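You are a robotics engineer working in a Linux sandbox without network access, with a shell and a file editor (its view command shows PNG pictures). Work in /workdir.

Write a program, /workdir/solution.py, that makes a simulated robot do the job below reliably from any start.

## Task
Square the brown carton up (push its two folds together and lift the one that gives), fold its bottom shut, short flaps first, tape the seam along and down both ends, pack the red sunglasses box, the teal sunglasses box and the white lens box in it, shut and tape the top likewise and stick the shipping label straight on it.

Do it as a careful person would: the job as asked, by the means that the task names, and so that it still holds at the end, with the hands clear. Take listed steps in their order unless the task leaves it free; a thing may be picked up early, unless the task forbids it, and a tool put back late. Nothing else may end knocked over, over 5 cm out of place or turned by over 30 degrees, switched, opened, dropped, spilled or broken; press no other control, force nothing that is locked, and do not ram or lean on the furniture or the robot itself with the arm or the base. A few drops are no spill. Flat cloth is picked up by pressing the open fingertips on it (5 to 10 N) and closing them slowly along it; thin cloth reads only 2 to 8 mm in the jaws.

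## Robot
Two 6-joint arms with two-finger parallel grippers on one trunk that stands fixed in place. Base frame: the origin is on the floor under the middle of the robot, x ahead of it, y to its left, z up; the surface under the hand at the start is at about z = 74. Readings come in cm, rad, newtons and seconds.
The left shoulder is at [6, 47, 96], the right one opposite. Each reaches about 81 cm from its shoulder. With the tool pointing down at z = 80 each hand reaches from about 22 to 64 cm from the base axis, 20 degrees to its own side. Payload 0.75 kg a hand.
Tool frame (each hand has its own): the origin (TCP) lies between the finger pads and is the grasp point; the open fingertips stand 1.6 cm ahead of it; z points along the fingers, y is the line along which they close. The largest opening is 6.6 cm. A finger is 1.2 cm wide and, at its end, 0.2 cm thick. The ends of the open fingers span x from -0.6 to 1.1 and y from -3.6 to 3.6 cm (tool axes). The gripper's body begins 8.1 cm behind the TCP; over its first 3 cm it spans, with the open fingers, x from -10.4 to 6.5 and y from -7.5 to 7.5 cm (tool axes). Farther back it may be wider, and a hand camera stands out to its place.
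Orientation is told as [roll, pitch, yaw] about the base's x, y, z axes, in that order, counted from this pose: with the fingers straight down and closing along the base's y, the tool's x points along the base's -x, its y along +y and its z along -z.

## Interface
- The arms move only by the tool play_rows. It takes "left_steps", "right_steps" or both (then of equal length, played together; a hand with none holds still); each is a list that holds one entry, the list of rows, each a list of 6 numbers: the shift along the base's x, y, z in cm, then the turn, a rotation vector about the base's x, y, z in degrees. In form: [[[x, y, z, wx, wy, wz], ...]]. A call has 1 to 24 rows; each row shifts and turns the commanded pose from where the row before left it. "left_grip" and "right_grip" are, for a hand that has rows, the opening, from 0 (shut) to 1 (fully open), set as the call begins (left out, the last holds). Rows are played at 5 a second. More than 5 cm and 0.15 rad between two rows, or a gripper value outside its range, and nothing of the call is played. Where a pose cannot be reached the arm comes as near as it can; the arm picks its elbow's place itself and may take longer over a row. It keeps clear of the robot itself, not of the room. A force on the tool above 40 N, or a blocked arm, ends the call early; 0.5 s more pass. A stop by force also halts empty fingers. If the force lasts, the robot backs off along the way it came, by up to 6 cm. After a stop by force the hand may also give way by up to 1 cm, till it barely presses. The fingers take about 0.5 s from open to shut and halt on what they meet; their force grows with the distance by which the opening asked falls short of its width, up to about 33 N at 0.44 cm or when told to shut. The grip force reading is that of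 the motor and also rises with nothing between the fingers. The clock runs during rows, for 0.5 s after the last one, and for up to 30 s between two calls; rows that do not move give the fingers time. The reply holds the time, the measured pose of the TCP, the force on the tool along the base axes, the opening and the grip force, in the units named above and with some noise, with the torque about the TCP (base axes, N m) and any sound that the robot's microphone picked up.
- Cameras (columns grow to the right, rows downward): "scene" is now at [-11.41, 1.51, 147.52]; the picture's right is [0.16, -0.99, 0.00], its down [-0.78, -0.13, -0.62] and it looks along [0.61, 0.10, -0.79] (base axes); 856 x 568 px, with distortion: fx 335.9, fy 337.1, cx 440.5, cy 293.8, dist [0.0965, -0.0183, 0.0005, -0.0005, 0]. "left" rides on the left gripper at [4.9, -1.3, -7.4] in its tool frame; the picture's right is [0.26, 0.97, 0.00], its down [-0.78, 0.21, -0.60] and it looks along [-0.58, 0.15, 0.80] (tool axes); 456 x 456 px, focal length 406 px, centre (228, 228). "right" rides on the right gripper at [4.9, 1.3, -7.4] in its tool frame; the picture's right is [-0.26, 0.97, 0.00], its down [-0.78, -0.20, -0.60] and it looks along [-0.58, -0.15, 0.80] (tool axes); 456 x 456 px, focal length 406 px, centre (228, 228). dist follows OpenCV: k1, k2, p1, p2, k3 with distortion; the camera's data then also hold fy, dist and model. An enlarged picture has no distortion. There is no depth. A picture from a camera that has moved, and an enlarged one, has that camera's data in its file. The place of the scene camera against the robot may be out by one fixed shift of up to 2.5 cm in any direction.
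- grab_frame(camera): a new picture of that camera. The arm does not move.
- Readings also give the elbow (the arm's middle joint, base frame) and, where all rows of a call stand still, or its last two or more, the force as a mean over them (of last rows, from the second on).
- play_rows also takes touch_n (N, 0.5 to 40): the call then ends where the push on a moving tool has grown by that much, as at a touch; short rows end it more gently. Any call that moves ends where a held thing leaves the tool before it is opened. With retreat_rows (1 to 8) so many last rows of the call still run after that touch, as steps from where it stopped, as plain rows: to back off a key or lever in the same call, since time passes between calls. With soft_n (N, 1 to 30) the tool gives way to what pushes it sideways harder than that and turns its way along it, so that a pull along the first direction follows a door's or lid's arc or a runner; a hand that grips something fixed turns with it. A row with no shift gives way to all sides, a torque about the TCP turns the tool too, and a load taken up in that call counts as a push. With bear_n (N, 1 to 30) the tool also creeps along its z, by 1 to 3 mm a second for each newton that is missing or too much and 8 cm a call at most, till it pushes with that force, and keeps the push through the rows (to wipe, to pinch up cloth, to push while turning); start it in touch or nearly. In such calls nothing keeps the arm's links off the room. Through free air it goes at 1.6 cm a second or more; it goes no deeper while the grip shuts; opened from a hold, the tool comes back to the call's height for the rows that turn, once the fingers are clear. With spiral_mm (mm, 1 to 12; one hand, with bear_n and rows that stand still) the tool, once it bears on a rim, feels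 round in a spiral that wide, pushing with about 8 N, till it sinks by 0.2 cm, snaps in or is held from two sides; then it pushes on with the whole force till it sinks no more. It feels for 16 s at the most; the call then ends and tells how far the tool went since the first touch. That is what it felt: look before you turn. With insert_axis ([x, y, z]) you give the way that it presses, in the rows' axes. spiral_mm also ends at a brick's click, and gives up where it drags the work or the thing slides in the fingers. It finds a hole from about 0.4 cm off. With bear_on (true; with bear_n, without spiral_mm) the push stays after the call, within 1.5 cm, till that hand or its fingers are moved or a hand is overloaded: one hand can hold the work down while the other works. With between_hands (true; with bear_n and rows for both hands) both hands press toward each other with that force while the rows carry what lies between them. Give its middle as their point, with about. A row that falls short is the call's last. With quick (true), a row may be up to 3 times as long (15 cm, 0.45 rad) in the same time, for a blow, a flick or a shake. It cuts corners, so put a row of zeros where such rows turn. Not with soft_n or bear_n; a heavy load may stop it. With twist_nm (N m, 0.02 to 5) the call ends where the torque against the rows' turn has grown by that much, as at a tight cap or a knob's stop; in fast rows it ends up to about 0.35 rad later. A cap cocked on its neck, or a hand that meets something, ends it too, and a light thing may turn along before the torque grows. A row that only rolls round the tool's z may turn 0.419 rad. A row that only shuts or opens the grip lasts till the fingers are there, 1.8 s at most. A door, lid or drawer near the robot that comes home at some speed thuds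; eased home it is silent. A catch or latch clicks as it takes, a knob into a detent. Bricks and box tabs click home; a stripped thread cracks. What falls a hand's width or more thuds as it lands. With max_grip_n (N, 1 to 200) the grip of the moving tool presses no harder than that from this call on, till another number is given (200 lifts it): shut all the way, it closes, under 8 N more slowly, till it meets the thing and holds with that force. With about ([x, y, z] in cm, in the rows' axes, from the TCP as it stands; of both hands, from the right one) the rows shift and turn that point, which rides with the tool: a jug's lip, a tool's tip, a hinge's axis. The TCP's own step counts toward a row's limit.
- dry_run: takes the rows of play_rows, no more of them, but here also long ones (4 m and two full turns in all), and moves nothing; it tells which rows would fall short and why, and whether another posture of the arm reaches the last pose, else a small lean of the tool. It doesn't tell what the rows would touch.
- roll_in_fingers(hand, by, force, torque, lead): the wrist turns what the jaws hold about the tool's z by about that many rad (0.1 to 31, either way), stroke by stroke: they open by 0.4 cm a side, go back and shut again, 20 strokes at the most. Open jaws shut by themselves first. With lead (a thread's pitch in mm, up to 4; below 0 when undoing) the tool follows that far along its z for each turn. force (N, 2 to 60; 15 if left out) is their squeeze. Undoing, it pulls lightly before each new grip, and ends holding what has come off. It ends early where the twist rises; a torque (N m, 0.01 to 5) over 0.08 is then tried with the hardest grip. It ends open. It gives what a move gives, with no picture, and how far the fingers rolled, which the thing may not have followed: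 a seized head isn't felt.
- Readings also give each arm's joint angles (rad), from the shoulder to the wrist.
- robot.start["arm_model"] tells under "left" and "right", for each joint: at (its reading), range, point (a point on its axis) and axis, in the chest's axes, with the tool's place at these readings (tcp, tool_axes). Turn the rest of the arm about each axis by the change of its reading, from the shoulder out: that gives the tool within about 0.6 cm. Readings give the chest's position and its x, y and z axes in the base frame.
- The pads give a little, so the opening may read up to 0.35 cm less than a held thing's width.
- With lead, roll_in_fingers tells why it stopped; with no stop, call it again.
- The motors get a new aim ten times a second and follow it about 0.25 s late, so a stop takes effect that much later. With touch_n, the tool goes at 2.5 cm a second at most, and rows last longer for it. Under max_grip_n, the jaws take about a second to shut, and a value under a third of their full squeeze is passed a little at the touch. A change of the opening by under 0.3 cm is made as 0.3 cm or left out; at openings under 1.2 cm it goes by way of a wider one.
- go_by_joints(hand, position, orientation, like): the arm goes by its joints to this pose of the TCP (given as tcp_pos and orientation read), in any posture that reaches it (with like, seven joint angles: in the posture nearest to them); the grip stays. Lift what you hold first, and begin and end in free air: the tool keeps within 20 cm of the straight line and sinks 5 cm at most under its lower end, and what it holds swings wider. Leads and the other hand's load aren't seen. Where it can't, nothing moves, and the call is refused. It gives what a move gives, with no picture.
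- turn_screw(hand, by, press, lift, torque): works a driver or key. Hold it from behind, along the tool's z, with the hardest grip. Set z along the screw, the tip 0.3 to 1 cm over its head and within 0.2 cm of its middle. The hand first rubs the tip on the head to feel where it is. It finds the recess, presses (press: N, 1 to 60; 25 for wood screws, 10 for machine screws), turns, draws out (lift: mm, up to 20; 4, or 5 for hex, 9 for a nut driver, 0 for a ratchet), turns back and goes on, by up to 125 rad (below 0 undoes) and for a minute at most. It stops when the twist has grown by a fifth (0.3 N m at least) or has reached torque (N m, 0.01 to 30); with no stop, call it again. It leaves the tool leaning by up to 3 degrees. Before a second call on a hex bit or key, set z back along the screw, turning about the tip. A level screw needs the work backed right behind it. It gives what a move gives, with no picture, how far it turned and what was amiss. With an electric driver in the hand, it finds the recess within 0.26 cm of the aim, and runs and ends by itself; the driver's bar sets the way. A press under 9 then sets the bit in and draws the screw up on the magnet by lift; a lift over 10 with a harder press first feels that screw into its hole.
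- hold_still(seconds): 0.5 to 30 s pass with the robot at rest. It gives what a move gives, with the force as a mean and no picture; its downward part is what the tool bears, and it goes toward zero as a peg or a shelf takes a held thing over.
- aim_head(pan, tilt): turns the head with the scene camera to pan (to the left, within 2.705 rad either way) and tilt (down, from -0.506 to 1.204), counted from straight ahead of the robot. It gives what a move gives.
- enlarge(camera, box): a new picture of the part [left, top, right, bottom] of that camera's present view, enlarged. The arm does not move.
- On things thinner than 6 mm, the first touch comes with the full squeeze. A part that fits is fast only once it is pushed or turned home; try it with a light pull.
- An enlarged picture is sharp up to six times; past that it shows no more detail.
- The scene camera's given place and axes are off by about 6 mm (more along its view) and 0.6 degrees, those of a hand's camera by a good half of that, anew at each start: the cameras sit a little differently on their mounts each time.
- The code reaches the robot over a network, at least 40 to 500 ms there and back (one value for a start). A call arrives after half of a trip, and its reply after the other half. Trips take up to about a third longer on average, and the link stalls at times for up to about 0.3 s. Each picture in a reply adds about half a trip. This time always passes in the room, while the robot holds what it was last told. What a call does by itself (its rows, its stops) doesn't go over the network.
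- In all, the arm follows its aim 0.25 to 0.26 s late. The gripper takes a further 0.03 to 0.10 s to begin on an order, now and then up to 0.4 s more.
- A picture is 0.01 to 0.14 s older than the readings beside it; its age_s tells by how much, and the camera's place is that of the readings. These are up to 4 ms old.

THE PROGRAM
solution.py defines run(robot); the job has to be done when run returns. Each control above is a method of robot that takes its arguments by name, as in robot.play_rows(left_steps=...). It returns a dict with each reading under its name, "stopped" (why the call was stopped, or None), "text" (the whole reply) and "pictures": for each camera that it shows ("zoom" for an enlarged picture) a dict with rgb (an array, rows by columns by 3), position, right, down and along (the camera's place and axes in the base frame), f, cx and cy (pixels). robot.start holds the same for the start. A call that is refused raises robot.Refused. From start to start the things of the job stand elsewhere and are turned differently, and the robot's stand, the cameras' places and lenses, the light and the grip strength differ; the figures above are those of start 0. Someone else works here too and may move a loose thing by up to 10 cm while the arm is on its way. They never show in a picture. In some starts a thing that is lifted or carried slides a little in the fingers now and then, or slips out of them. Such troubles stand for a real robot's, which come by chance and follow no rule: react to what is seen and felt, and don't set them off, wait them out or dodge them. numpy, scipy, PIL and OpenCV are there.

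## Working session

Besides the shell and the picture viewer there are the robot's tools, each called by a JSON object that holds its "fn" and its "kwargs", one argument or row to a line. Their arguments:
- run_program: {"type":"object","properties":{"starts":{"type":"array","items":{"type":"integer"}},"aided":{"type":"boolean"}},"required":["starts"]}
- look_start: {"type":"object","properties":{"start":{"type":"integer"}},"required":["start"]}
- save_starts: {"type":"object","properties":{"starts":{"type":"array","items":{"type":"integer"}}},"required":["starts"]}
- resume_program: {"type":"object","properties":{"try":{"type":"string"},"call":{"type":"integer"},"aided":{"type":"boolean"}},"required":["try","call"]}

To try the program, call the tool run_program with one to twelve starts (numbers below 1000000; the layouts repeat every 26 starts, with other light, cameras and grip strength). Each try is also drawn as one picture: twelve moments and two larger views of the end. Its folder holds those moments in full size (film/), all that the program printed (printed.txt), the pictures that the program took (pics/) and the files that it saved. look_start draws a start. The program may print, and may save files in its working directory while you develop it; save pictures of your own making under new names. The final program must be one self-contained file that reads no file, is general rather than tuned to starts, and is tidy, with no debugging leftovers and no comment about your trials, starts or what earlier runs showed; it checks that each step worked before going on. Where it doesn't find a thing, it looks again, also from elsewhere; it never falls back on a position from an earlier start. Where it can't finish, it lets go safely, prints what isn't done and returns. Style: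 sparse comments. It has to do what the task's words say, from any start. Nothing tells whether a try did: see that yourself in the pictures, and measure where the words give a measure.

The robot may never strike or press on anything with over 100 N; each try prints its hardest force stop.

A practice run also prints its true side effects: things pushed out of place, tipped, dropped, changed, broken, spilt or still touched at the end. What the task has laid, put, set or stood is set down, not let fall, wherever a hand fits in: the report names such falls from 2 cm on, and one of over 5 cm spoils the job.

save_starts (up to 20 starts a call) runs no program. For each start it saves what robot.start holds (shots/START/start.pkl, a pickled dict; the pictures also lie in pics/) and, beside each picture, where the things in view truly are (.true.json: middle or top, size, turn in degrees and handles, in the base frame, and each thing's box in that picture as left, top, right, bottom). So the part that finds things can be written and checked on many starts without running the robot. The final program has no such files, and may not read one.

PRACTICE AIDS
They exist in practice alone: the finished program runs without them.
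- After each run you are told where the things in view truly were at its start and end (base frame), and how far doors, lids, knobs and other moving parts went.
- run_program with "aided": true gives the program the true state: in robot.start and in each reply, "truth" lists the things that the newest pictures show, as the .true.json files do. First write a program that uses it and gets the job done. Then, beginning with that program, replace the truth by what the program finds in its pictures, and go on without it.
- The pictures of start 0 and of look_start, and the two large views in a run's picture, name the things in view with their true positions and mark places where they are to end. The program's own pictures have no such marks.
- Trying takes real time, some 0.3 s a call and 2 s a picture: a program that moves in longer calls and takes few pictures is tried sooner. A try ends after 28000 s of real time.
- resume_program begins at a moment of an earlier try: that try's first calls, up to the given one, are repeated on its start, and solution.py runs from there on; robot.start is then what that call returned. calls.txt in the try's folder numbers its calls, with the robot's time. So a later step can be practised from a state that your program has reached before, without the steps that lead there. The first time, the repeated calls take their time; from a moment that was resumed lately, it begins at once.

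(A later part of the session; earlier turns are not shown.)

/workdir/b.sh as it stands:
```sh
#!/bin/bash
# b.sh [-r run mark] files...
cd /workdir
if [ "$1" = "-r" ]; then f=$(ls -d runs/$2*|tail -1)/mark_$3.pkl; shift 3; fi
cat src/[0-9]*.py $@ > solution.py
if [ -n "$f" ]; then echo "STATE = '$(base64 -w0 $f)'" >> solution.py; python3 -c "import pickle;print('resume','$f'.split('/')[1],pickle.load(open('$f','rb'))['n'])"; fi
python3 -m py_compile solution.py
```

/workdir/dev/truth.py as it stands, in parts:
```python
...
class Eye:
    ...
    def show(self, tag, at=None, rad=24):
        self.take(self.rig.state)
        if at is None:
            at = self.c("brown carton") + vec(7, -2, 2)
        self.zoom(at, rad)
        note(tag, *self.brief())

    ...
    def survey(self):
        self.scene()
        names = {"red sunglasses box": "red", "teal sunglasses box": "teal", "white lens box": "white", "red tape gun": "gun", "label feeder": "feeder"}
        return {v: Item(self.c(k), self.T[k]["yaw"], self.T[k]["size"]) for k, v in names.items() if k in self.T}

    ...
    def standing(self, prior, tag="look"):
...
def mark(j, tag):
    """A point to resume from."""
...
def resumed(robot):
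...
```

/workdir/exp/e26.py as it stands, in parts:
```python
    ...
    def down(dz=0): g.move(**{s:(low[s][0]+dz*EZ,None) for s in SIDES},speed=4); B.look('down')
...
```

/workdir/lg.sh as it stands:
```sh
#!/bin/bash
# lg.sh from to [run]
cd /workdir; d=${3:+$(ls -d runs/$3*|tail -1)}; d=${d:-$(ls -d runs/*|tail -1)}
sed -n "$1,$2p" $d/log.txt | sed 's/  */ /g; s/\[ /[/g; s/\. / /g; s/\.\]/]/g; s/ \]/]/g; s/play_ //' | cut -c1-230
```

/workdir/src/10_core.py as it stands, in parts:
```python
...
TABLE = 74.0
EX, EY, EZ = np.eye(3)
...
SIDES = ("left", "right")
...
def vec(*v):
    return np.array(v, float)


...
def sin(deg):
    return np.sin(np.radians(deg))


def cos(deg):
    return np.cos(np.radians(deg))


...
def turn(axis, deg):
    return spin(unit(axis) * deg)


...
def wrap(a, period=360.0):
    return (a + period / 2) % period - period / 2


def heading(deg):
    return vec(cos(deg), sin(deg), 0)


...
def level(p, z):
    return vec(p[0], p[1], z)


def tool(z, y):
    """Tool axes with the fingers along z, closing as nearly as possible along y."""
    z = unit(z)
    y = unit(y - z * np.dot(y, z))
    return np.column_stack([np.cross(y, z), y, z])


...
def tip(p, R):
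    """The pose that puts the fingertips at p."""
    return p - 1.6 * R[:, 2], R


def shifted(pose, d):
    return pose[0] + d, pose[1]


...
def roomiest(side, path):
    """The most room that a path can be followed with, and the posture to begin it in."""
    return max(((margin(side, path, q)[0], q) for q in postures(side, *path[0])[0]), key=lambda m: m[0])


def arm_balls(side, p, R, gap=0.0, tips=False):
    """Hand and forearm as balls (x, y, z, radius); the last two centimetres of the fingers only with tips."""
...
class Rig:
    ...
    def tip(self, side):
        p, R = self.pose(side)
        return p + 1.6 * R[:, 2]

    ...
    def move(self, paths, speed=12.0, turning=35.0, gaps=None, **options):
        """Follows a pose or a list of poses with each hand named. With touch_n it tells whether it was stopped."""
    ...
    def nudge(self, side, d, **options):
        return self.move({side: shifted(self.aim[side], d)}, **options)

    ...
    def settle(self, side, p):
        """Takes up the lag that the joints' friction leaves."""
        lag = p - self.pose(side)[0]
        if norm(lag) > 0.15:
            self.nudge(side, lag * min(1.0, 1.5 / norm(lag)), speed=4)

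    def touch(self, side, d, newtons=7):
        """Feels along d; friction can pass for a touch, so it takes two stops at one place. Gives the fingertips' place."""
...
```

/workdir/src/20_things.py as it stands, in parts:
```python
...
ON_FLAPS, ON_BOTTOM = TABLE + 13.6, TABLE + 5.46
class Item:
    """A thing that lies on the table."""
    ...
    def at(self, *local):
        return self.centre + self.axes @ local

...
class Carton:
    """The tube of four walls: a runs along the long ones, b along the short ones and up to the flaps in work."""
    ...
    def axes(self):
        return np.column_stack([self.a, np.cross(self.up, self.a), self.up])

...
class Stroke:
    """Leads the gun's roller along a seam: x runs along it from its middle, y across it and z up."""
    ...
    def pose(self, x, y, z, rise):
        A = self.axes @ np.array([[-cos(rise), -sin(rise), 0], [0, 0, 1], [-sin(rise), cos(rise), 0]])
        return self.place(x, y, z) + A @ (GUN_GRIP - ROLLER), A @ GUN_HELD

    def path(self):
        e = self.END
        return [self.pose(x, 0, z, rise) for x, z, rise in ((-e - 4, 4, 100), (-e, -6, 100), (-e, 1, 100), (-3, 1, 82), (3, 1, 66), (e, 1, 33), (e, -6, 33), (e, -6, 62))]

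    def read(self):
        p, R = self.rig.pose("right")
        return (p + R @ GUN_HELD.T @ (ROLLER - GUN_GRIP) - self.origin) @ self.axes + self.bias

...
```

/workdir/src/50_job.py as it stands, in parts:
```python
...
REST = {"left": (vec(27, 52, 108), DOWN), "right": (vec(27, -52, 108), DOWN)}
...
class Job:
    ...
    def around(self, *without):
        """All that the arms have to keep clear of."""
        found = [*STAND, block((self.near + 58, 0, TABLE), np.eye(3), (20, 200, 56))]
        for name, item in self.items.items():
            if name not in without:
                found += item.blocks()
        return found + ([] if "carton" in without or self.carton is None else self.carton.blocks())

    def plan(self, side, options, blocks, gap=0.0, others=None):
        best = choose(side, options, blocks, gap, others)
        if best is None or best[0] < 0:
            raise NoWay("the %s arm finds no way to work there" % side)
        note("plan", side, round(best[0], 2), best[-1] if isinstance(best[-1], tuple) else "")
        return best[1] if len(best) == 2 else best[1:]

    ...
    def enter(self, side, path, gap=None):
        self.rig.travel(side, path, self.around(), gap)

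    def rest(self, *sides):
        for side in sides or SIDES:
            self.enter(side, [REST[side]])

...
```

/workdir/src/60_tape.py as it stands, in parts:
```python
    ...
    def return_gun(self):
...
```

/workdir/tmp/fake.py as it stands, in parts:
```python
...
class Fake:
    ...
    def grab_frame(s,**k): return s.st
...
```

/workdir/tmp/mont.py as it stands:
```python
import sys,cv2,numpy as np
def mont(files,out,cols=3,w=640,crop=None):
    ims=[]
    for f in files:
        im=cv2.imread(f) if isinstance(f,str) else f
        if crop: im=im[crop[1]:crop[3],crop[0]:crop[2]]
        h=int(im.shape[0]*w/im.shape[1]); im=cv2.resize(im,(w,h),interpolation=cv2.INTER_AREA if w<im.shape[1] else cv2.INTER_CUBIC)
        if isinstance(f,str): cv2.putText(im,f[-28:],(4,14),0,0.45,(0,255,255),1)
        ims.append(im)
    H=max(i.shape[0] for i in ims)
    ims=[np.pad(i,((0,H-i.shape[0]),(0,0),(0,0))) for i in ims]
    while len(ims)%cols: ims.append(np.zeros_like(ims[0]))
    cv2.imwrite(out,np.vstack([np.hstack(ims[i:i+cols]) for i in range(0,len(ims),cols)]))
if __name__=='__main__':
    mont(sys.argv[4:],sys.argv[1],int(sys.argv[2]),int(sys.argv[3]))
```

View /workdir/tmp/m.png

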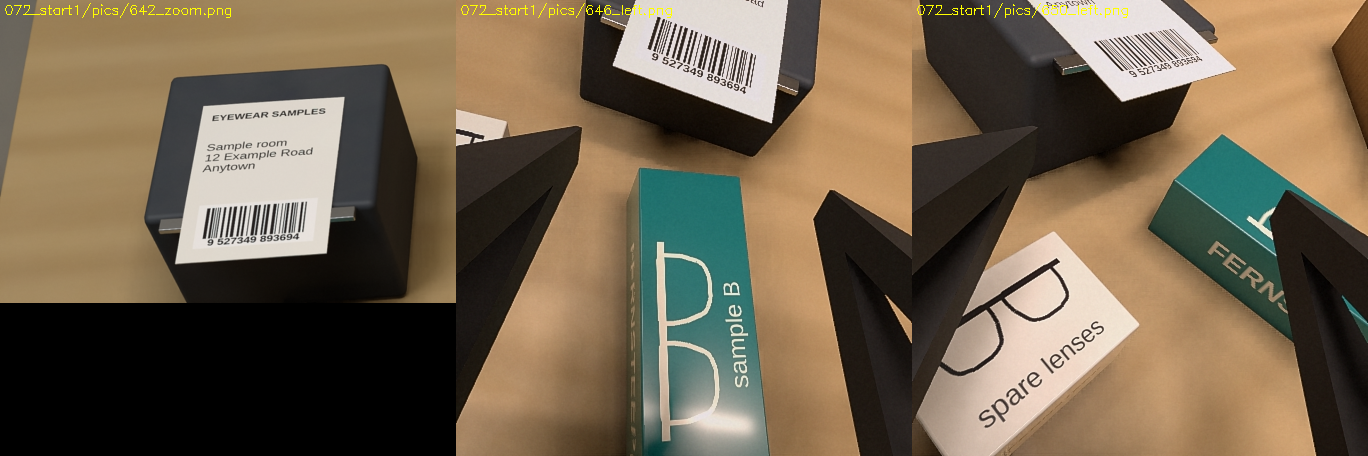

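```bash
cd /workdir && cat > tmp/off7.py <<'E'
import sys; sys.path.insert(0,'/workdir')
src="".join(open('/workdir/src/'+f).read() for f in ("10_core.py","20_things.py"))
exec(src)
def note(*a): pass
for z in (ON_FLAPS, ON_BOTTOM):
  print("z",z)
  for seam in (125,130,135,140,145,150,160):
    row=[]
    for x in (38,41,44,47):
      for y in (-8,-12,-16,-20):
        s=Stroke(None,Carton(vec(x,y,z),heading(seam)))
        row.append("%3d"%max(-99,roomiest("right",s.path())[0]))
      row.append("|")
    print(seam," ".join(row))
E
python3 tmp/off7.py; cat runs/072_start1/printed.txt | head -8 | cut -c1-400
```

```text
z 87.6
125 -69 -31   6  28 | -69 -31   6  31 | -70 -32   5  31 | -73 -35   1  30 |
130 -41  -3  29  32 | -40  -2  29  35 | -41  -3  29  37 | -43  -5  12  12 |
135 -12  25  34  36 | -10  26  36  39 | -10  12  16  17 | -17 -11  -8  -7 |
140  16  33  38  39 |   9  16  20  22 | -14  -7  -3  -2 | -39 -32 -28 -27 |
145  12  20  25  28 | -11  -3   1   3 | -35 -28 -23 -21 | -60 -53 -49 -47 |
150  -7   0   6   9 | -31 -23 -18 -15 | -56 -48 -43 -40 | -81 -74 -69 -66 |
160 -48 -38 -30 -25 | -72 -63 -55 -51 | -97 -88 -81 -76 | -99 -99 -99 -99 |
z 79.46
125 -50 -11  16  25 | -50 -11  16  25 | -52 -13  15  24 | -55 -16  14  24 |
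130 -22  13  23  30 | -21  13  23  30 | -21  13  23  30 | -23  12  22  30 |
135   7  21  28  34 |   9  21  29  34 |   9  21  29  34 |   8  21  29  33 |
140  19  27  34  33 |  19  27  34  33 |  19  28  34  32 |   0   6  10  11 |
145  25  32  33  32 |  26  33  33  31 |   2  10  15  17 | -23 -16 -11  -9 |
150  31  33  32  31 |   6  15  21  24 | -19 -11  -5  -2 | -45 -38 -32 -29 |
160 -10   0   8  13 | -36 -26 -18 -13 | -62 -52 -45 -40 | -89 -79 -72 -68 |
   look {} [48.8, -2.6, 79.2] -50.0 90
{'name': 'shipping label', 'centre': [58.3, 22.5, 81.5], 'size': [7.6, 11.4, 0.0], 'yaw': -93.0, 'tilt': 0, 'foot_top_z': [81.4, 81.6]}
   plan left 1.68 
MARK hold 584
   gun err [0. 2. 0.] roller err [ 0.51  0.02 -0.1 ] gap 2.19
   wall [-11.81  -0.03  -8.64] [ -9.52  -0.9   -5.46 100.  ]
   climbed [-11.87  -0.06  -2.05] [-10.37  -1.15   1.94 100.  ]
   climbed [-10.19  -0.11   2.74] [-10.37  -0.75   6.45 100.  ]
```

```bash
cd /workdir
cat > src/70_label.py <<'E'

    # ------------------------------------------------------------ the label

    def take_label(self, goal):
        """Pinches the label's free end and draws it off the feeder. Gives the hand's poses for laying it at the goal."""
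        rig, label = self.rig, self.items.pop("label")
        way = label.axes[:, 0]
        grip = level(label.centre - 4.2 * way, LABEL_HEIGHT)
        options = []
        for aside, q, dip in product((0, -15, 15, -30, 30), (1, -1), (18, 25)):
            flat = tool(turn(EZ, aside) @ way, q * EZ)
            R = turn(label.axes[:, 1], dip) @ flat
            take = [tip(grip - 5 * way + 8 * EZ, R), tip(grip - 4 * way, R), tip(grip, R), tip(grip - 4 * way + 3 * EZ, R), tip(grip - 8 * way + 10 * EZ, R)]
            S = turn(goal.axes[:, 1], 30) @ goal.axes @ label.axes.T @ flat
            lay = [tip(goal.at(-4.2, 0, 0) + z * EZ, S) for z in (14, 0)]
            options.append((abs(aside) / 30 + dip / 50, take + lay, (aside, q, dip)))
        path, _ = self.plan("left", options, self.around("carton"), 3.0)
        self.enter("left", path, 3.5)
        rig.move({"left": path[1]}, speed=6)
        rig.settle("left", path[1][0])
        rig.nudge("left", 4 * way, speed=4)
        self.eye.show("at label", grip, 9)
        rig.grip("left", 0, max_grip_n=200)
        self.eye.show("pinched", grip, 9)
        rig.move({"left": path[3]}, speed=3)
        self.eye.show("drawn", grip, 12)
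        rig.move({"left": path[4]}, speed=5)
        self.eye.show("lifted", grip, 16)
        return path[5:]
E
cat >> src/20_things.py <<'E'


LABEL, LABEL_HEIGHT = (11.4, 7.6, 0), TABLE + 7.5
E
cat > dev/t13.py <<'E'


def run(robot):
    j = resumed(robot); g = j.rig
    global BASE
    BASE = 680
    g.aim = {s: g.pose(s) for s in SIDES}; g.lost = set(SIDES)
    s = Stroke(g, j.carton)
    g.nudge("right", 8 * EZ, speed=5); g.nudge("left", 6 * EZ, speed=6); j.rest("left")
    g.move({"right": [s.pose(x, 0, 9, rise) for x, rise in ((8, 45), (0, 70), (-12, 90))]}, speed=10, turning=20)
    j.return_gun(); j.rest(); j.carton = j.eye.standing(j.carton); mark(j, "taped")
    j.items.update(j.eye.survey())
    t = j.eye.T["shipping label"]
    j.items["label"] = Item(t["centre"], t["yaw"] + 90, LABEL)
    K = j.carton
    goal = Item(K.top, K.yaw + wrap(-40 - K.yaw + 90, 180) * 0 + 180 * (cos(K.yaw + 40) < 0), LABEL); goal.centre = K.top + 4.3 * goal.axes[:, 1] * -1
    j.goal = goal
    j.lay = j.take_label(goal)
    print(j.eye.T["shipping label"]); mark(j, "label")
    j.enter("left", j.lay)
    j.eye.show("over", K.top + 8 * EZ, 16); print(j.eye.T["shipping label"], g.tip("left"))
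    g.robot.grab_frame(camera="left")
E
./b.sh -r 072 hold dev/truth.py dev/t13.py; tail -2 runs/072_start1/calls.txt
```

```text
resume 072_start1 584
652 1307.5 s play_rows
653 1308.3 s play_rows
```

{"fn": "resume_program", "kwargs": {
  "try": "072_start1",
  "call": 680,
  "aided": true
}}

```text
refused: call: 1 to 653 in that try
```

```bash
cd /workdir && sed -i 's/BASE = 680/BASE = 653/' dev/t13.py && ./b.sh -r 072 hold dev/truth.py dev/t13.py
```

```text
resume 072_start1 584
```

{"fn": "resume_program", "kwargs": {
  "try": "072_start1",
  "call": 653,
  "aided": true
}}

```text
start 1: the program crashed; ended at 1321 s after 7 calls; force stops 0; side effects: parcel gun is still touched; picture: runs/073_start1/film.png
truly, at the start (base frame, cm): brown carton middle [34.7, -12.3, 74.2], turned -76.0 degrees; red sunglasses box middle [41.1, 8.3, 76.1], turned 13.0 degrees; brown carton inside top [30.4, -13.4, 82.8], turned -76.0 degrees; teal sunglasses box middle [43.6, 19.9, 76.1], turned 9.0 degrees; white lens box middle [59.5, 5.6, 76.0], turned -164.0 degrees; shipping label middle [58.3, 22.5, 81.5], turned -93.0 degrees; brown carton left wall middle [33.9, -8.9, 74.9], turned to 2.0 degrees (shut 90.0, open 0.0); brown carton left bottom flap middle [25.2, -11.1, 74.9], turned to 0.0 degrees (shut 90.0, open 0.0); brown carton front bottom flap middle [25.6, -14.6, 74.2], turned to 0.0 degrees (shut 90.0, open 0.0); brown carton left top flap middle [42.6, -6.7, 74.9], turned to 0.0 degrees (shut 90.0, open 0.0); brown carton back wall middle [39.0, -28.7, 75.2], turned to 178.0 degrees (shut 90.0, open 0.0); brown carton back bottom flap middle [29.9, -31.1, 75.2], turned to 0.0 degrees (shut 90.0, open 0.0); brown carton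 front top flap middle [43.8, -10.0, 74.2], turned to 0.0 degrees (shut 90.0, open 0.0); brown carton back top flap middle [48.1, -26.4, 75.2], turned to 0.0 degrees (shut 90.0, open 0.0); label feeder middle [60.9, 22.4, 77.7], turned -93.0 degrees
truly, at the end (base frame, cm): teal sunglasses box middle [42.8, 20.2, 76.1], turned 11.0 degrees; white lens box middle [48.2, 34.2, 76.0], turned -88.0 degrees; shipping label middle [58.3, 22.5, 81.5], turned -93.0 degrees; red tape gun middle [31.0, 3.7, 95.9], turned -85.0 degrees; brown carton left top flap middle [37.2, -2.4, 83.9], turned to 90.0 degrees (shut 90.0, open 0.0); brown carton left wall middle [34.3, 0.9, 79.2], turned to 89.5 degrees (shut 90.0, open 0.0); brown carton front top flap middle [45.6, -5.4, 84.3], turned to 90.3 degrees (shut 90.0, open 0.0); brown carton back top flap middle [39.1, -11.2, 84.3], turned to 90.3 degrees (shut 90.0, open 0.0); brown carton back wall middle [35.9, -14.1, 79.2], turned to 90.5 degrees (shut 90.0, open 0.0); brown carton right top flap middle [47.5, -14.2, 83.9], turned to 90.0 degrees (shut 90.0, open 0.0); label feeder middle [60.9, 22.4, 77.7], turned -93.0 degrees
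truly, parts that move: brown carton left wall turns from 90 (shut) to 0 (open) degrees: 2 at the start, 2 to 89.5 on the way, 89.5 at the end; brown carton left bottom flap turns from 90 (shut) to 0 (open) degrees: 0 at the start, 0 to 0 on the way, 0 at the end; brown carton front bottom flap turns from 90 (shut) to 0 (open) degrees: 0 at the start, 0 to 0 on the way, 0 at the end; brown carton left top flap turns from 90 (shut) to 0 (open) degrees: 0 at the start, 0 to 90 on the way, 90 at the end; brown carton back wall turns from 90 (shut) to 0 (open) degrees: 178 at the start, 90.5 to 178 on the way, 90.5 at the end; brown carton back bottom flap turns from 90 (shut) to 0 (open) degrees: 0 at the start, 0 to 0 on the way, 0 at the end; brown carton front top flap turns from 90 (shut) to 0 (open) degrees: 0 at the start, 0 to 90.3 on the way, 90.3 at the end; brown carton back top flap turns from 90 (shut) to 0 (open) degrees: 0 at the start, 0 to 90.3 on the way, 90.3 at the end
Traceback (most recent call last):
  File "solution.py", line 1473, in run
    g.move({"right": [s.pose(x, 0, 9, rise) for x, rise in ((8, 45), (0, 70), (-12, 90))]}, speed=10, turning=20)
    ~~~~~~^^^^^^^^^^^^^^^^^^^^^^^^^^^^^^^^^^^^^^^^^^^^^^^^^^^^^^^^^^^^^^^^^^^^^^^^^^^^^^^^^^^^^^^^^^^^^^^^^^^^^^^
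  File "solution.py", line 289, in move
    raise (Slipped if "left the tool" in stop else Trouble)(stop) if stop else NoWay("a pose is out of reach")
<run_path>.Trouble: stopped in row 5 (right hand): the arm was blocked; the commanded pose is now the measured one
```

```bash
cd /workdir && python3 - <<'E'
s=open('dev/t13.py').read()
a=s.index('    g.move({"right": [s.pose'); b=s.index('    j.return_gun')
s=s[:a]+'    g.nudge("right", vec(2, -7, 3), speed=5)\n'+s[b:]
open('dev/t13.py','w').write(s)
E
./b.sh -r 072 hold dev/truth.py dev/t13.py
```

```text
resume 072_start1 584
```

{"fn": "resume_program", "kwargs": {
  "try": "072_start1",
  "call": 653,
  "aided": true
}}

```text
start 1: the program ran to its end; ended at 1386 s after 40 calls; force stops 0; side effects: parcel label is still touched; sample teal was dropped, not set down; teal sunglasses box was let fall 6 cm into its place; picture: runs/074_start1/film.png
truly, at the start (base frame, cm): brown carton middle [34.7, -12.3, 74.2], turned -76.0 degrees; red sunglasses box middle [41.1, 8.3, 76.1], turned 13.0 degrees; brown carton inside top [30.4, -13.4, 82.8], turned -76.0 degrees; teal sunglasses box middle [43.6, 19.9, 76.1], turned 9.0 degrees; white lens box middle [59.5, 5.6, 76.0], turned -164.0 degrees; shipping label middle [58.3, 22.5, 81.5], turned -93.0 degrees; brown carton left wall middle [33.9, -8.9, 74.9], turned to 2.0 degrees (shut 90.0, open 0.0); brown carton left bottom flap middle [25.2, -11.1, 74.9], turned to 0.0 degrees (shut 90.0, open 0.0); brown carton front bottom flap middle [25.6, -14.6, 74.2], turned to 0.0 degrees (shut 90.0, open 0.0); brown carton left top flap middle [42.6, -6.7, 74.9], turned to 0.0 degrees (shut 90.0, open 0.0); brown carton back wall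 middle [39.0, -28.7, 75.2], turned to 178.0 degrees (shut 90.0, open 0.0); brown carton back bottom flap middle [29.9, -31.1, 75.2], turned to 0.0 degrees (shut 90.0, open 0.0); brown carton front top flap middle [43.8, -10.0, 74.2], turned to 0.0 degrees (shut 90.0, open 0.0); brown carton back top flap middle [48.1, -26.4, 75.2], turned to 0.0 degrees (shut 90.0, open 0.0); label feeder middle [60.9, 22.4, 77.7], turned -93.0 degrees
truly, at the end (base frame, cm): brown carton middle [48.9, -2.5, 79.2], turned -49.0 degrees; teal sunglasses box middle [42.9, 20.2, 76.1], turned 11.0 degrees; white lens box middle [48.2, 34.2, 76.0], turned -88.0 degrees; shipping label middle [38.1, -10.3, 95.3], turned -138.0 degrees; brown carton left top flap middle [37.2, -2.4, 83.9], turned to 90.0 degrees (shut 90.0, open 0.0); brown carton back top flap middle [39.2, -11.2, 84.3], turned to 90.3 degrees (shut 90.0, open 0.0); brown carton front top flap middle [45.7, -5.4, 84.3], turned to 90.3 degrees (shut 90.0, open 0.0); brown carton right top flap middle [47.6, -14.2, 83.9], turned to 90.0 degrees (shut 90.0, open 0.0); brown carton left wall middle [34.4, 0.8, 79.2], turned to 89.5 degrees (shut 90.0, open 0.0); brown carton back wall middle [35.9, -14.1, 79.2], turned to 90.5 degrees (shut 90.0, open 0.0); brown carton right wall middle [50.4, -17.5, 79.2], turned to 89.5 degrees (shut 90.0, open 0.0); red tape gun middle [47.0, -55.1, 76.9], turned 10.0 degrees; label feeder middle [60.8, 22.4, 77.7], turned -93.0 degrees
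truly, parts that move: brown carton left wall turns from 90 (shut) to 0 (open) degrees: 2 at the start, 2 to 89.5 on the way, 89.5 at the end; brown carton left bottom flap turns from 90 (shut) to 0 (open) degrees: 0 at the start, 0 to 0 on the way, 0 at the end; brown carton front bottom flap turns from 90 (shut) to 0 (open) degrees: 0 at the start, 0 to 0 on the way, 0 at the end; brown carton left top flap turns from 90 (shut) to 0 (open) degrees: 0 at the start, 0 to 90 on the way, 90 at the end; brown carton back wall turns from 90 (shut) to 0 (open) degrees: 178 at the start, 90.5 to 178 on the way, 90.5 at the end; brown carton back bottom flap turns from 90 (shut) to 0 (open) degrees: 0 at the start, 0 to 0 on the way, 0 at the end; brown carton front top flap turns from 90 (shut) to 0 (open) degrees: 0 at the start, 0 to 90.3 on the way, 90.3 at the end; brown carton back top flap turns from 90 (shut) to 0 (open) degrees: 0 at the start, 0 to 90.3 on the way, 90.3 at the end
   gun down {'rightT': 90} [48.9, -2.5, 79.2] -49.0 90
   look {} [48.9, -2.5, 79.2] -49.0 90
MARK taped 677
   plan left 1.15 (0, 1, 25)
   at label {'backT': 90, 'frontT': 90, 'leftT': 90, 'leftwall': 90, 'rightT': 90} [48.9, -2.5, 79.2] -49.0 90
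   pinched {'backT': 90, 'frontT': 90, 'leftT': 90, 'leftwall': 90, 'rightT': 90} [48.9, -2.5, 79.2] -49.0 90
   drawn {'backT': 90, 'frontT': 90, 'leftT': 90, 'leftwall': 90, 'rightT': 90} [48.9, -2.5, 79.2] -49.0 90
   lifted {'backT': 90, 'frontT': 90, 'leftT': 90, 'leftwall': 90, 'rightT': 90} [48.9, -2.5, 79.2] -49.0 90
{'name': 'shipping label', 'centre': [49.4, 23.0, 87.0], 'size': [7.6, 11.4, 0.0], 'yaw': -92.0, 'tilt': 40, 'foot_top_z': [83.5, 90.6]}
MARK label 690
   over {'backT': 90, 'frontT': 90, 'leftT': 90, 'leftwall': 90, 'rightT': 90} [48.9, -2.5, 79.2] -49.0 90
{'name': 'shipping label', 'centre': [38.1, -10.3, 95.3], 'size': [7.6, 11.4, 0.0], 'yaw': -138.0, 'tilt': 45, 'foot_top_z': [91.3, 99.3]} [36.39 -7.51 98.22]
```

```bash
cd /workdir && python3 tmp/mont.py tmp/m.png 3 480 $(ls runs/074_start1/pics/*zoom.png | tail -5) $(ls runs/074_start1/pics/*left.png | tail -1); ./lg.sh 25 42 | cut -c1-150
```

```text
MARK taped
25 grab_ {'camera': 'scene'} 
26 {'left_grip': 0.53} L d[0 0 0] tip[26.9 52 106.1] F[0 -0 -0] g3.5 
27 L d[20.7 -28.9 -17.8] tip[49.1 23.2 89.4] F[-0 -0 1] g3.5 
28 L d[1 -0.1 -8] tip[49.6 23 81.1] F[-2 1 4] g3.5 
29 L d[0.5 -0.1 0.4] tip[50.1 23.1 81.2] F[-1 1 1] g3.5 
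30 L d[4 -0.2 0] tip[54.1 22.8 81.5] F[-2 1 1] g3.5 
31 enlar {'camera': 'scene'} 
32 {'left_grip': 0.0, 'max_grip_n': 200} L d[0 0 0] tip[54.3 22.6 81.7] F[-12 4 13] g0.4 
33 enlar {'camera': 'scene'} 
34 L d[-4.5 0.3 2.6] tip[49.8 23.2 82.5] F[2 -2 -3] g0.0 
35 enlar {'camera': 'scene'} 
36 L d[-4 0.2 7] tip[46.2 23.3 90] F[2 -2 -2] g0.0 
37 enlar {'camera': 'scene'} 
MARK label
38 L d[-9.2 -30 7.5] tip[36.4 -7.5 98.2] F[-1 3 0] g0.0 
39 enlar {'camera': 'scene'} 
40 grab_ {'camera': 'left'} 
```

View /workdir/tmp/m.png

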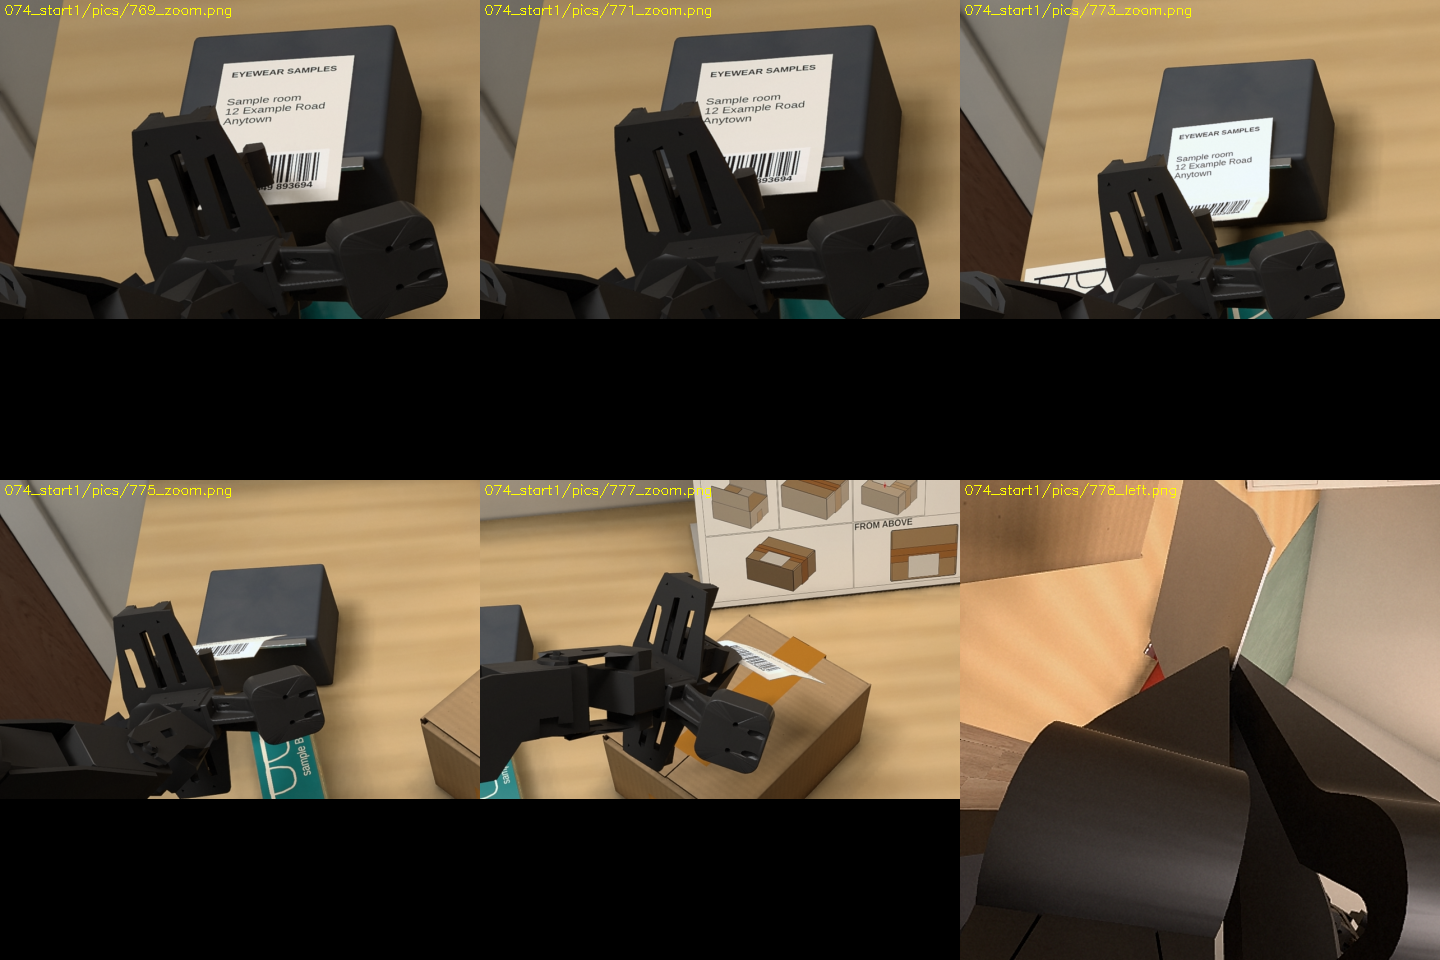

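```bash
cd /workdir && cat >> src/70_label.py <<'E'

    def stick_label(self, goal, lay):
        """Lets the label's far end down first, presses it on with the right hand and rubs the rest down."""
        rig, way = self.rig, goal.axes[:, 0]

        def held(droop):
            return shifted(lay[1], LABEL_FREE * ((1 - cos(droop)) * way + sin(droop) * EZ))

        options = []
        for lean, aside, q in product((10, 20, 30, 40), range(-30, 31, 15), (1, -1)):
            R = tool(-cos(lean) * EZ - sin(lean) * way + sin(aside) * goal.axes[:, 1], q * goal.axes[:, 1])
            options.append((abs(lean - 20) / 60 + abs(aside) / 20, [tip(goal.at(x, 0, z), R) for x, z in ((4, 7), (3, 0), (-4.5, 0))]))
        press = self.plan("right", options, self.around("carton"), 4.0, [arm_balls("left", *held(8), 3.0)] * 2 + [arm_balls("left", *REST["left"])])
        self.enter("left", [shifted(held(45), 5 * EZ), held(5)])
        rig.move({"left": shifted(held(45), 1.5 * EZ)}, speed=4)
        rig.settle("left", held(45)[0] + 1.5 * EZ)
        lag = level(rig.aim["left"][0] - held(45)[0], 0)
        for t in (45, 32, 20, 10):
            rig.move({"left": shifted(held(t), lag)}, speed=3)
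            self.eye.show("lay %d" % t, goal.centre, 10); print(self.eye.T["shipping label"], rig.tip("left") - goal.centre)
        self.enter("right", press, 4.0)
        rig.move({"right": shifted(press[1], 2 * EZ)}, speed=5)
        rig.touch("right", -4 * EZ)
        self.eye.show("pressed", goal.centre, 10); print(self.eye.T["shipping label"])
        rig.grip("left", 1.5)
        self.eye.show("opened", goal.centre, 10); print(self.eye.T["shipping label"])
        rig.nudge("left", -4 * way, speed=3)
        self.eye.show("left", goal.centre, 10); print(self.eye.T["shipping label"])
        rig.nudge("left", -3 * way + 6 * EZ, speed=8)
        self.rest("left")
        for x in (0.5, -2, -4.5, 4.5):
            rig.move({"right": [shifted(rig.pose("right"), 2.5 * EZ), tip(goal.at(x, 0, 2.5), press[1][1])]}, speed=6)
            rig.touch("right", -4 * EZ)
            print(self.eye.T["shipping label"])
        rig.nudge("right", 6 * EZ)
        self.rest()
        self.eye.show("done", goal.centre, 10); print(self.eye.T["shipping label"], goal.centre, goal.yaw)
E
sed -i 's/^LABEL, LABEL_HEIGHT = .*/LABEL, LABEL_HEIGHT, LABEL_FREE = (11.4, 7.6, 0), TABLE + 7.5, 10.0/' src/20_things.py
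sed -i 's/label.centre - 4.2 \* way/label.centre - 4.6 * way/; s/goal.at(-4.2, 0, 0)/goal.at(-4.4, 0, 0)/' src/70_label.py
cat > dev/t14.py <<'E'


def run(robot):
    j = resumed(robot); g = j.rig
    j.stick_label(j.goal, j.lay)
E
./b.sh -r 074 label dev/truth.py dev/t14.py
```

```text
resume 074_start1 690
```

{"fn": "resume_program", "kwargs": {
  "try": "074_start1",
  "call": 690,
  "aided": true
}}

```text
start 1: the program ran to its end; ended at 1452 s after 43 calls; force stops 0; side effects: none; picture: runs/075_start1/film.png
truly, at the start (base frame, cm): brown carton middle [34.7, -12.3, 74.2], turned -76.0 degrees; red sunglasses box middle [41.1, 8.3, 76.1], turned 13.0 degrees; brown carton inside top [30.4, -13.4, 82.8], turned -76.0 degrees; teal sunglasses box middle [43.6, 19.9, 76.1], turned 9.0 degrees; white lens box middle [59.5, 5.6, 76.0], turned -164.0 degrees; shipping label middle [58.3, 22.5, 81.5], turned -93.0 degrees; brown carton left wall middle [33.9, -8.9, 74.9], turned to 2.0 degrees (shut 90.0, open 0.0); brown carton left bottom flap middle [25.2, -11.1, 74.9], turned to 0.0 degrees (shut 90.0, open 0.0); brown carton front bottom flap middle [25.6, -14.6, 74.2], turned to 0.0 degrees (shut 90.0, open 0.0); brown carton left top flap middle [42.6, -6.7, 74.9], turned to 0.0 degrees (shut 90.0, open 0.0); brown carton back wall middle [39.0, -28.7, 75.2], turned to 178.0 degrees (shut 90.0, open 0.0); brown carton back bottom flap middle [29.9, -31.1, 75.2], turned to 0.0 degrees (shut 90.0, open 0.0); brown carton front top flap middle [43.8, -10.0, 74.2], turned to 0.0 degrees (shut 90.0, open 0.0); brown carton back top flap middle [48.1, -26.4, 75.2], turned to 0.0 degrees (shut 90.0, open 0.0); label feeder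 middle [60.9, 22.4, 77.7], turned -93.0 degrees
truly, at the end (base frame, cm): brown carton middle [50.1, 3.2, 79.2], turned -92.0 degrees; teal sunglasses box middle [42.9, 20.2, 76.1], turned 11.0 degrees; white lens box middle [48.2, 34.2, 76.0], turned -88.0 degrees; shipping label middle [36.8, 3.9, 84.6], turned 178.0 degrees; red tape gun middle [47.0, -55.1, 76.9], turned 10.0 degrees
truly, parts that move: brown carton left wall turns from 90 (shut) to 0 (open) degrees: 2 at the start, 2 to 89.5 on the way, 89.5 at the end; brown carton left bottom flap turns from 90 (shut) to 0 (open) degrees: 0 at the start, 0 to 0 on the way, 0 at the end; brown carton front bottom flap turns from 90 (shut) to 0 (open) degrees: 0 at the start, 0 to 0 on the way, 0 at the end; brown carton left top flap turns from 90 (shut) to 0 (open) degrees: 0 at the start, 0 to 90 on the way, 89.9 at the end; brown carton back wall turns from 90 (shut) to 0 (open) degrees: 178 at the start, 90.5 to 178 on the way, 90.5 at the end; brown carton back bottom flap turns from 90 (shut) to 0 (open) degrees: 0 at the start, 0 to 0 on the way, 0 at the end; brown carton front top flap turns from 90 (shut) to 0 (open) degrees: 0 at the start, 0 to 90.3 on the way, 90.2 at the end; brown carton back top flap turns from 90 (shut) to 0 (open) degrees: 0 at the start, 0 to 90.3 on the way, 90.2 at the end
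': [40.0, -12.9, 89.0], 'size': [7.6, 11.4, 0.0], 'yaw': -138.0, 'tilt': 43, 'foot_top_z': [85.1, 92.9]} [-0.9   0.85  6.97]
   lay 32 {'backT': 90, 'frontT': 90, 'leftT': 90, 'leftwall': 90, 'rightT': 90} [48.9, -2.6, 79.2] -49.0 90
{'name': 'shipping label', 'centre': [39.5, -12.2, 87.6], 'size': [7.6, 11.4, 0.0], 'yaw': -138.0, 'tilt': 33, 'foot_top_z': [84.4, 90.7]} [-1.88  1.92  4.77]
   lay 20 {'backT': 90, 'frontT': 90, 'leftT': 90, 'leftwall': 90, 'rightT': 90} [48.9, -2.6, 79.2] -49.0 90
{'name': 'shipping label', 'centre': [39.2, -11.7, 86.8], 'size': [7.6, 11.4, 0.0], 'yaw': -138.0, 'tilt': 23, 'foot_top_z': [84.4, 89.1]} [-2.48  2.62  3.19]
   lay 10 {'backT': 90, 'frontT': 90, 'leftT': 90, 'leftwall': 90, 'rightT': 90} [48.9, -2.6, 79.2] -49.0 90
{'name': 'shipping label', 'centre': [39.1, -11.4, 85.9], 'size': [7.6, 11.4, 0.0], 'yaw': -138.0, 'tilt': 10, 'foot_top_z': [84.4, 87.4]} [-2.73  2.99  1.51]
   pressed {'backT': 90, 'frontT': 90, 'leftT': 90, 'leftwall': 90, 'rightT': 90} [48.9, -2.6, 79.2] -49.0 90
{'name': 'shipping label', 'centre': [39.0, -11.3, 85.7], 'size': [7.6, 11.4, 0.0], 'yaw': -138.0, 'tilt': 6, 'foot_top_z': [84.4, 87.0]}
   opened {'backT': 90, 'frontT': 90, 'leftT': 90, 'leftwall': 90, 'rightT': 90} [48.9, -2.5, 79.2] -49.0 90
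{'name': 'shipping label', 'centre': [38.9, -11.2, 85.4], 'size': [7.6, 11.4, 0.0], 'yaw': -138.0, 'tilt': 11, 'foot_top_z': [84.5, 86.3]}
   left {'backT': 90, 'frontT': 90, 'leftT': 90, 'leftwall': 90, 'rightT': 90} [47.0, -1.2, 79.2] -55.0 90
{'name': 'shipping label', 'centre': [36.0, -8.5, 84.9], 'size': [7.6, 11.4, 0.0], 'yaw': -145.0, 'tilt': 6, 'foot_top_z': [84.5, 85.4]}
{'name': 'shipping label', 'centre': [36.0, -8.5, 84.9], 'size': [7.6, 11.4, 0.0], 'yaw': -145.0, 'tilt': 6, 'foot_top_z': [84.5, 85.4]}
{'name': 'shipping label', 'centre': [36.0, -8.5, 84.9], 'size': [7.6, 11.4, 0.0], 'yaw': -145.0, 'tilt': 6, 'foot_top_z': [84.5, 85.4]}
{'name': 'shipping label', 'centre': [36.0, -8.5, 84.9], 'size': [7.6, 11.4, 0.0], 'yaw': -145.0, 'tilt': 6, 'foot_top_z': [84.5, 85.4]}
{'name': 'shipping label', 'centre': [36.0, -8.5, 84.9], 'size': [7.6, 11.4, 0.0], 'yaw': -145.0, 'tilt': 6, 'foot_top_z': [84.5, 85.4]}
   done {'backT': 90, 'frontT': 90, 'leftT': 90, 'leftwall': 90, 'rightT': 90} [50.1, 3.2, 79.2] -92.0 90
{'name': 'shipping label', 'centre': [36.8, 3.9, 84.6], 'size': [7.6, 11.4, 0.0], 'yaw': 178.0, 'tilt': 3, 'foot_top_z': [84.5, 84.7]} [ 39.16 -10.96  84.92] -49.00000000000001
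```

```bash
cd /workdir && python3 tmp/mont.py tmp/m.png 3 440 $(ls runs/075_start1/pics/*zoom.png | tail -6); ./lg.sh 10 46 | grep -v enlar | cut -c1-150
```

```text
11 L d[-0.3 0.3 -1.7] tip[36.4 -8 86.4] F[1 -1 1] g0.0 
13 {'right_grip': 0.61} R d[0 0 0] tip[26.9 -52 105.8] F[-1 0 -1] g4.0 
14 R d[15.1 37.6 -14.6] tip[41.5 -14.5 91.3] F[-3 -2 0] g4.0 
15 R d[-0.7 0.8 -5] tip[41.2 -13.4 86.7] F[-0 -0 1] g4.0 
16 {'touch_n': 7} R d[0 0 -4.6] tip[41 -13.4 84.6] F[-1 -1 1] g4.0 STOP stopped in row 8 (right hand): the force on the tool changed by as much as was
17 {'touch_n': 7} R d[0 0 -2.5] tip[40.9 -13.4 84.6] F[-2 -2 -1] g4.0 STOP stopped in row 5 (right hand): the force on the tool changed by as much as 
19 {'left_grip': 0.23} L d[0 0 0] tip[36.3 -7.8 86.1] F[0 1 0] g1.5 
21 L d[-2.6 3 0] tip[33.9 -4.8 85.3] F[2 -4 -0] g1.5 
23 L d[-2 2.3 6] tip[32 -2.7 91.1] F[2 -4 -3] g1.5 
24 L d[9.8 52.3 11.9] tip[41.5 51 103.8] F[0 -0 -2] g1.5 
25 L d[-13.6 1.4 2.6] tip[27.5 52 106.5] F[1 -0 -1] g1.5 
26 R d[-1.6 1.9 2.8] tip[39.2 -11.9 86.1] F[2 2 -1] g4.0 
27 {'touch_n': 7} R d[0 0 -4.6] tip[39.4 -11.6 83.7] F[1 1 1] g4.0 
28 {'touch_n': 7} R d[0 0 -2.2] tip[39.6 -11.5 81.8] F[-0 -0 4] g3.9 
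29 R d[-1.6 1.9 6.8] tip[37.4 -10.1 86] F[-1 0 -3] g4.0 
30 {'touch_n': 7} R d[0 0 -4.6] tip[38 -9.5 84.4] F[-1 -1 5] g3.9 STOP stopped in row 12 (right hand): the force on the tool changed by as much as was
31 {'touch_n': 7} R d[0 0 -2.9] tip[38.3 -9.2 84.3] F[-1 -2 5] g3.9 STOP stopped in row 6 (right hand): the force on the tool changed by as much as wa
32 R d[-1.6 1.9 3.1] tip[36.6 -7.7 86] F[0 -0 -2] g4.0 
33 {'touch_n': 7} R d[0 0 -4.6] tip[37 -7.2 84.3] F[-2 -2 2] g4.0 STOP stopped in row 12 (right hand): the force on the tool changed by as much as was
34 {'touch_n': 7} R d[0 0 -3] tip[37.3 -6.9 84.3] F[-1 -1 2] g4.0 STOP stopped in row 6 (right hand): the force on the tool changed by as much as was 
35 R d[5.9 -6.8 3.1] tip[42.8 -13.7 86.4] F[-0 0 -2] g4.0 
36 {'touch_n': 7} R d[0 0 -4.6] tip[43.3 -13.5 83.8] F[1 1 2] g4.0 
37 {'touch_n': 7} R d[0 0 -2] tip[43.4 -13.5 81.8] F[1 0 1] g4.0 
38 R d[0 0 6] tip[42.7 -13.8 85.5] F[-0 -0 -2] g4.0 
39 L d[0 0 0] tip[27.4 52.1 106.8] F[1 -0 -0] g1.5 
40 R d[0 0 2.5] tip[42.8 -13.8 87.9] F[-0 -0 -3] g4.0 
41 R d[-15.5 -37.2 17.2] tip[28.5 -51 107] F[2 1 1] g4.0 
42 go_by {'hand': 'right'} R d[0 0 0] tip[27.2 -52 106.1] F[2 -2 2] g4.0 
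```

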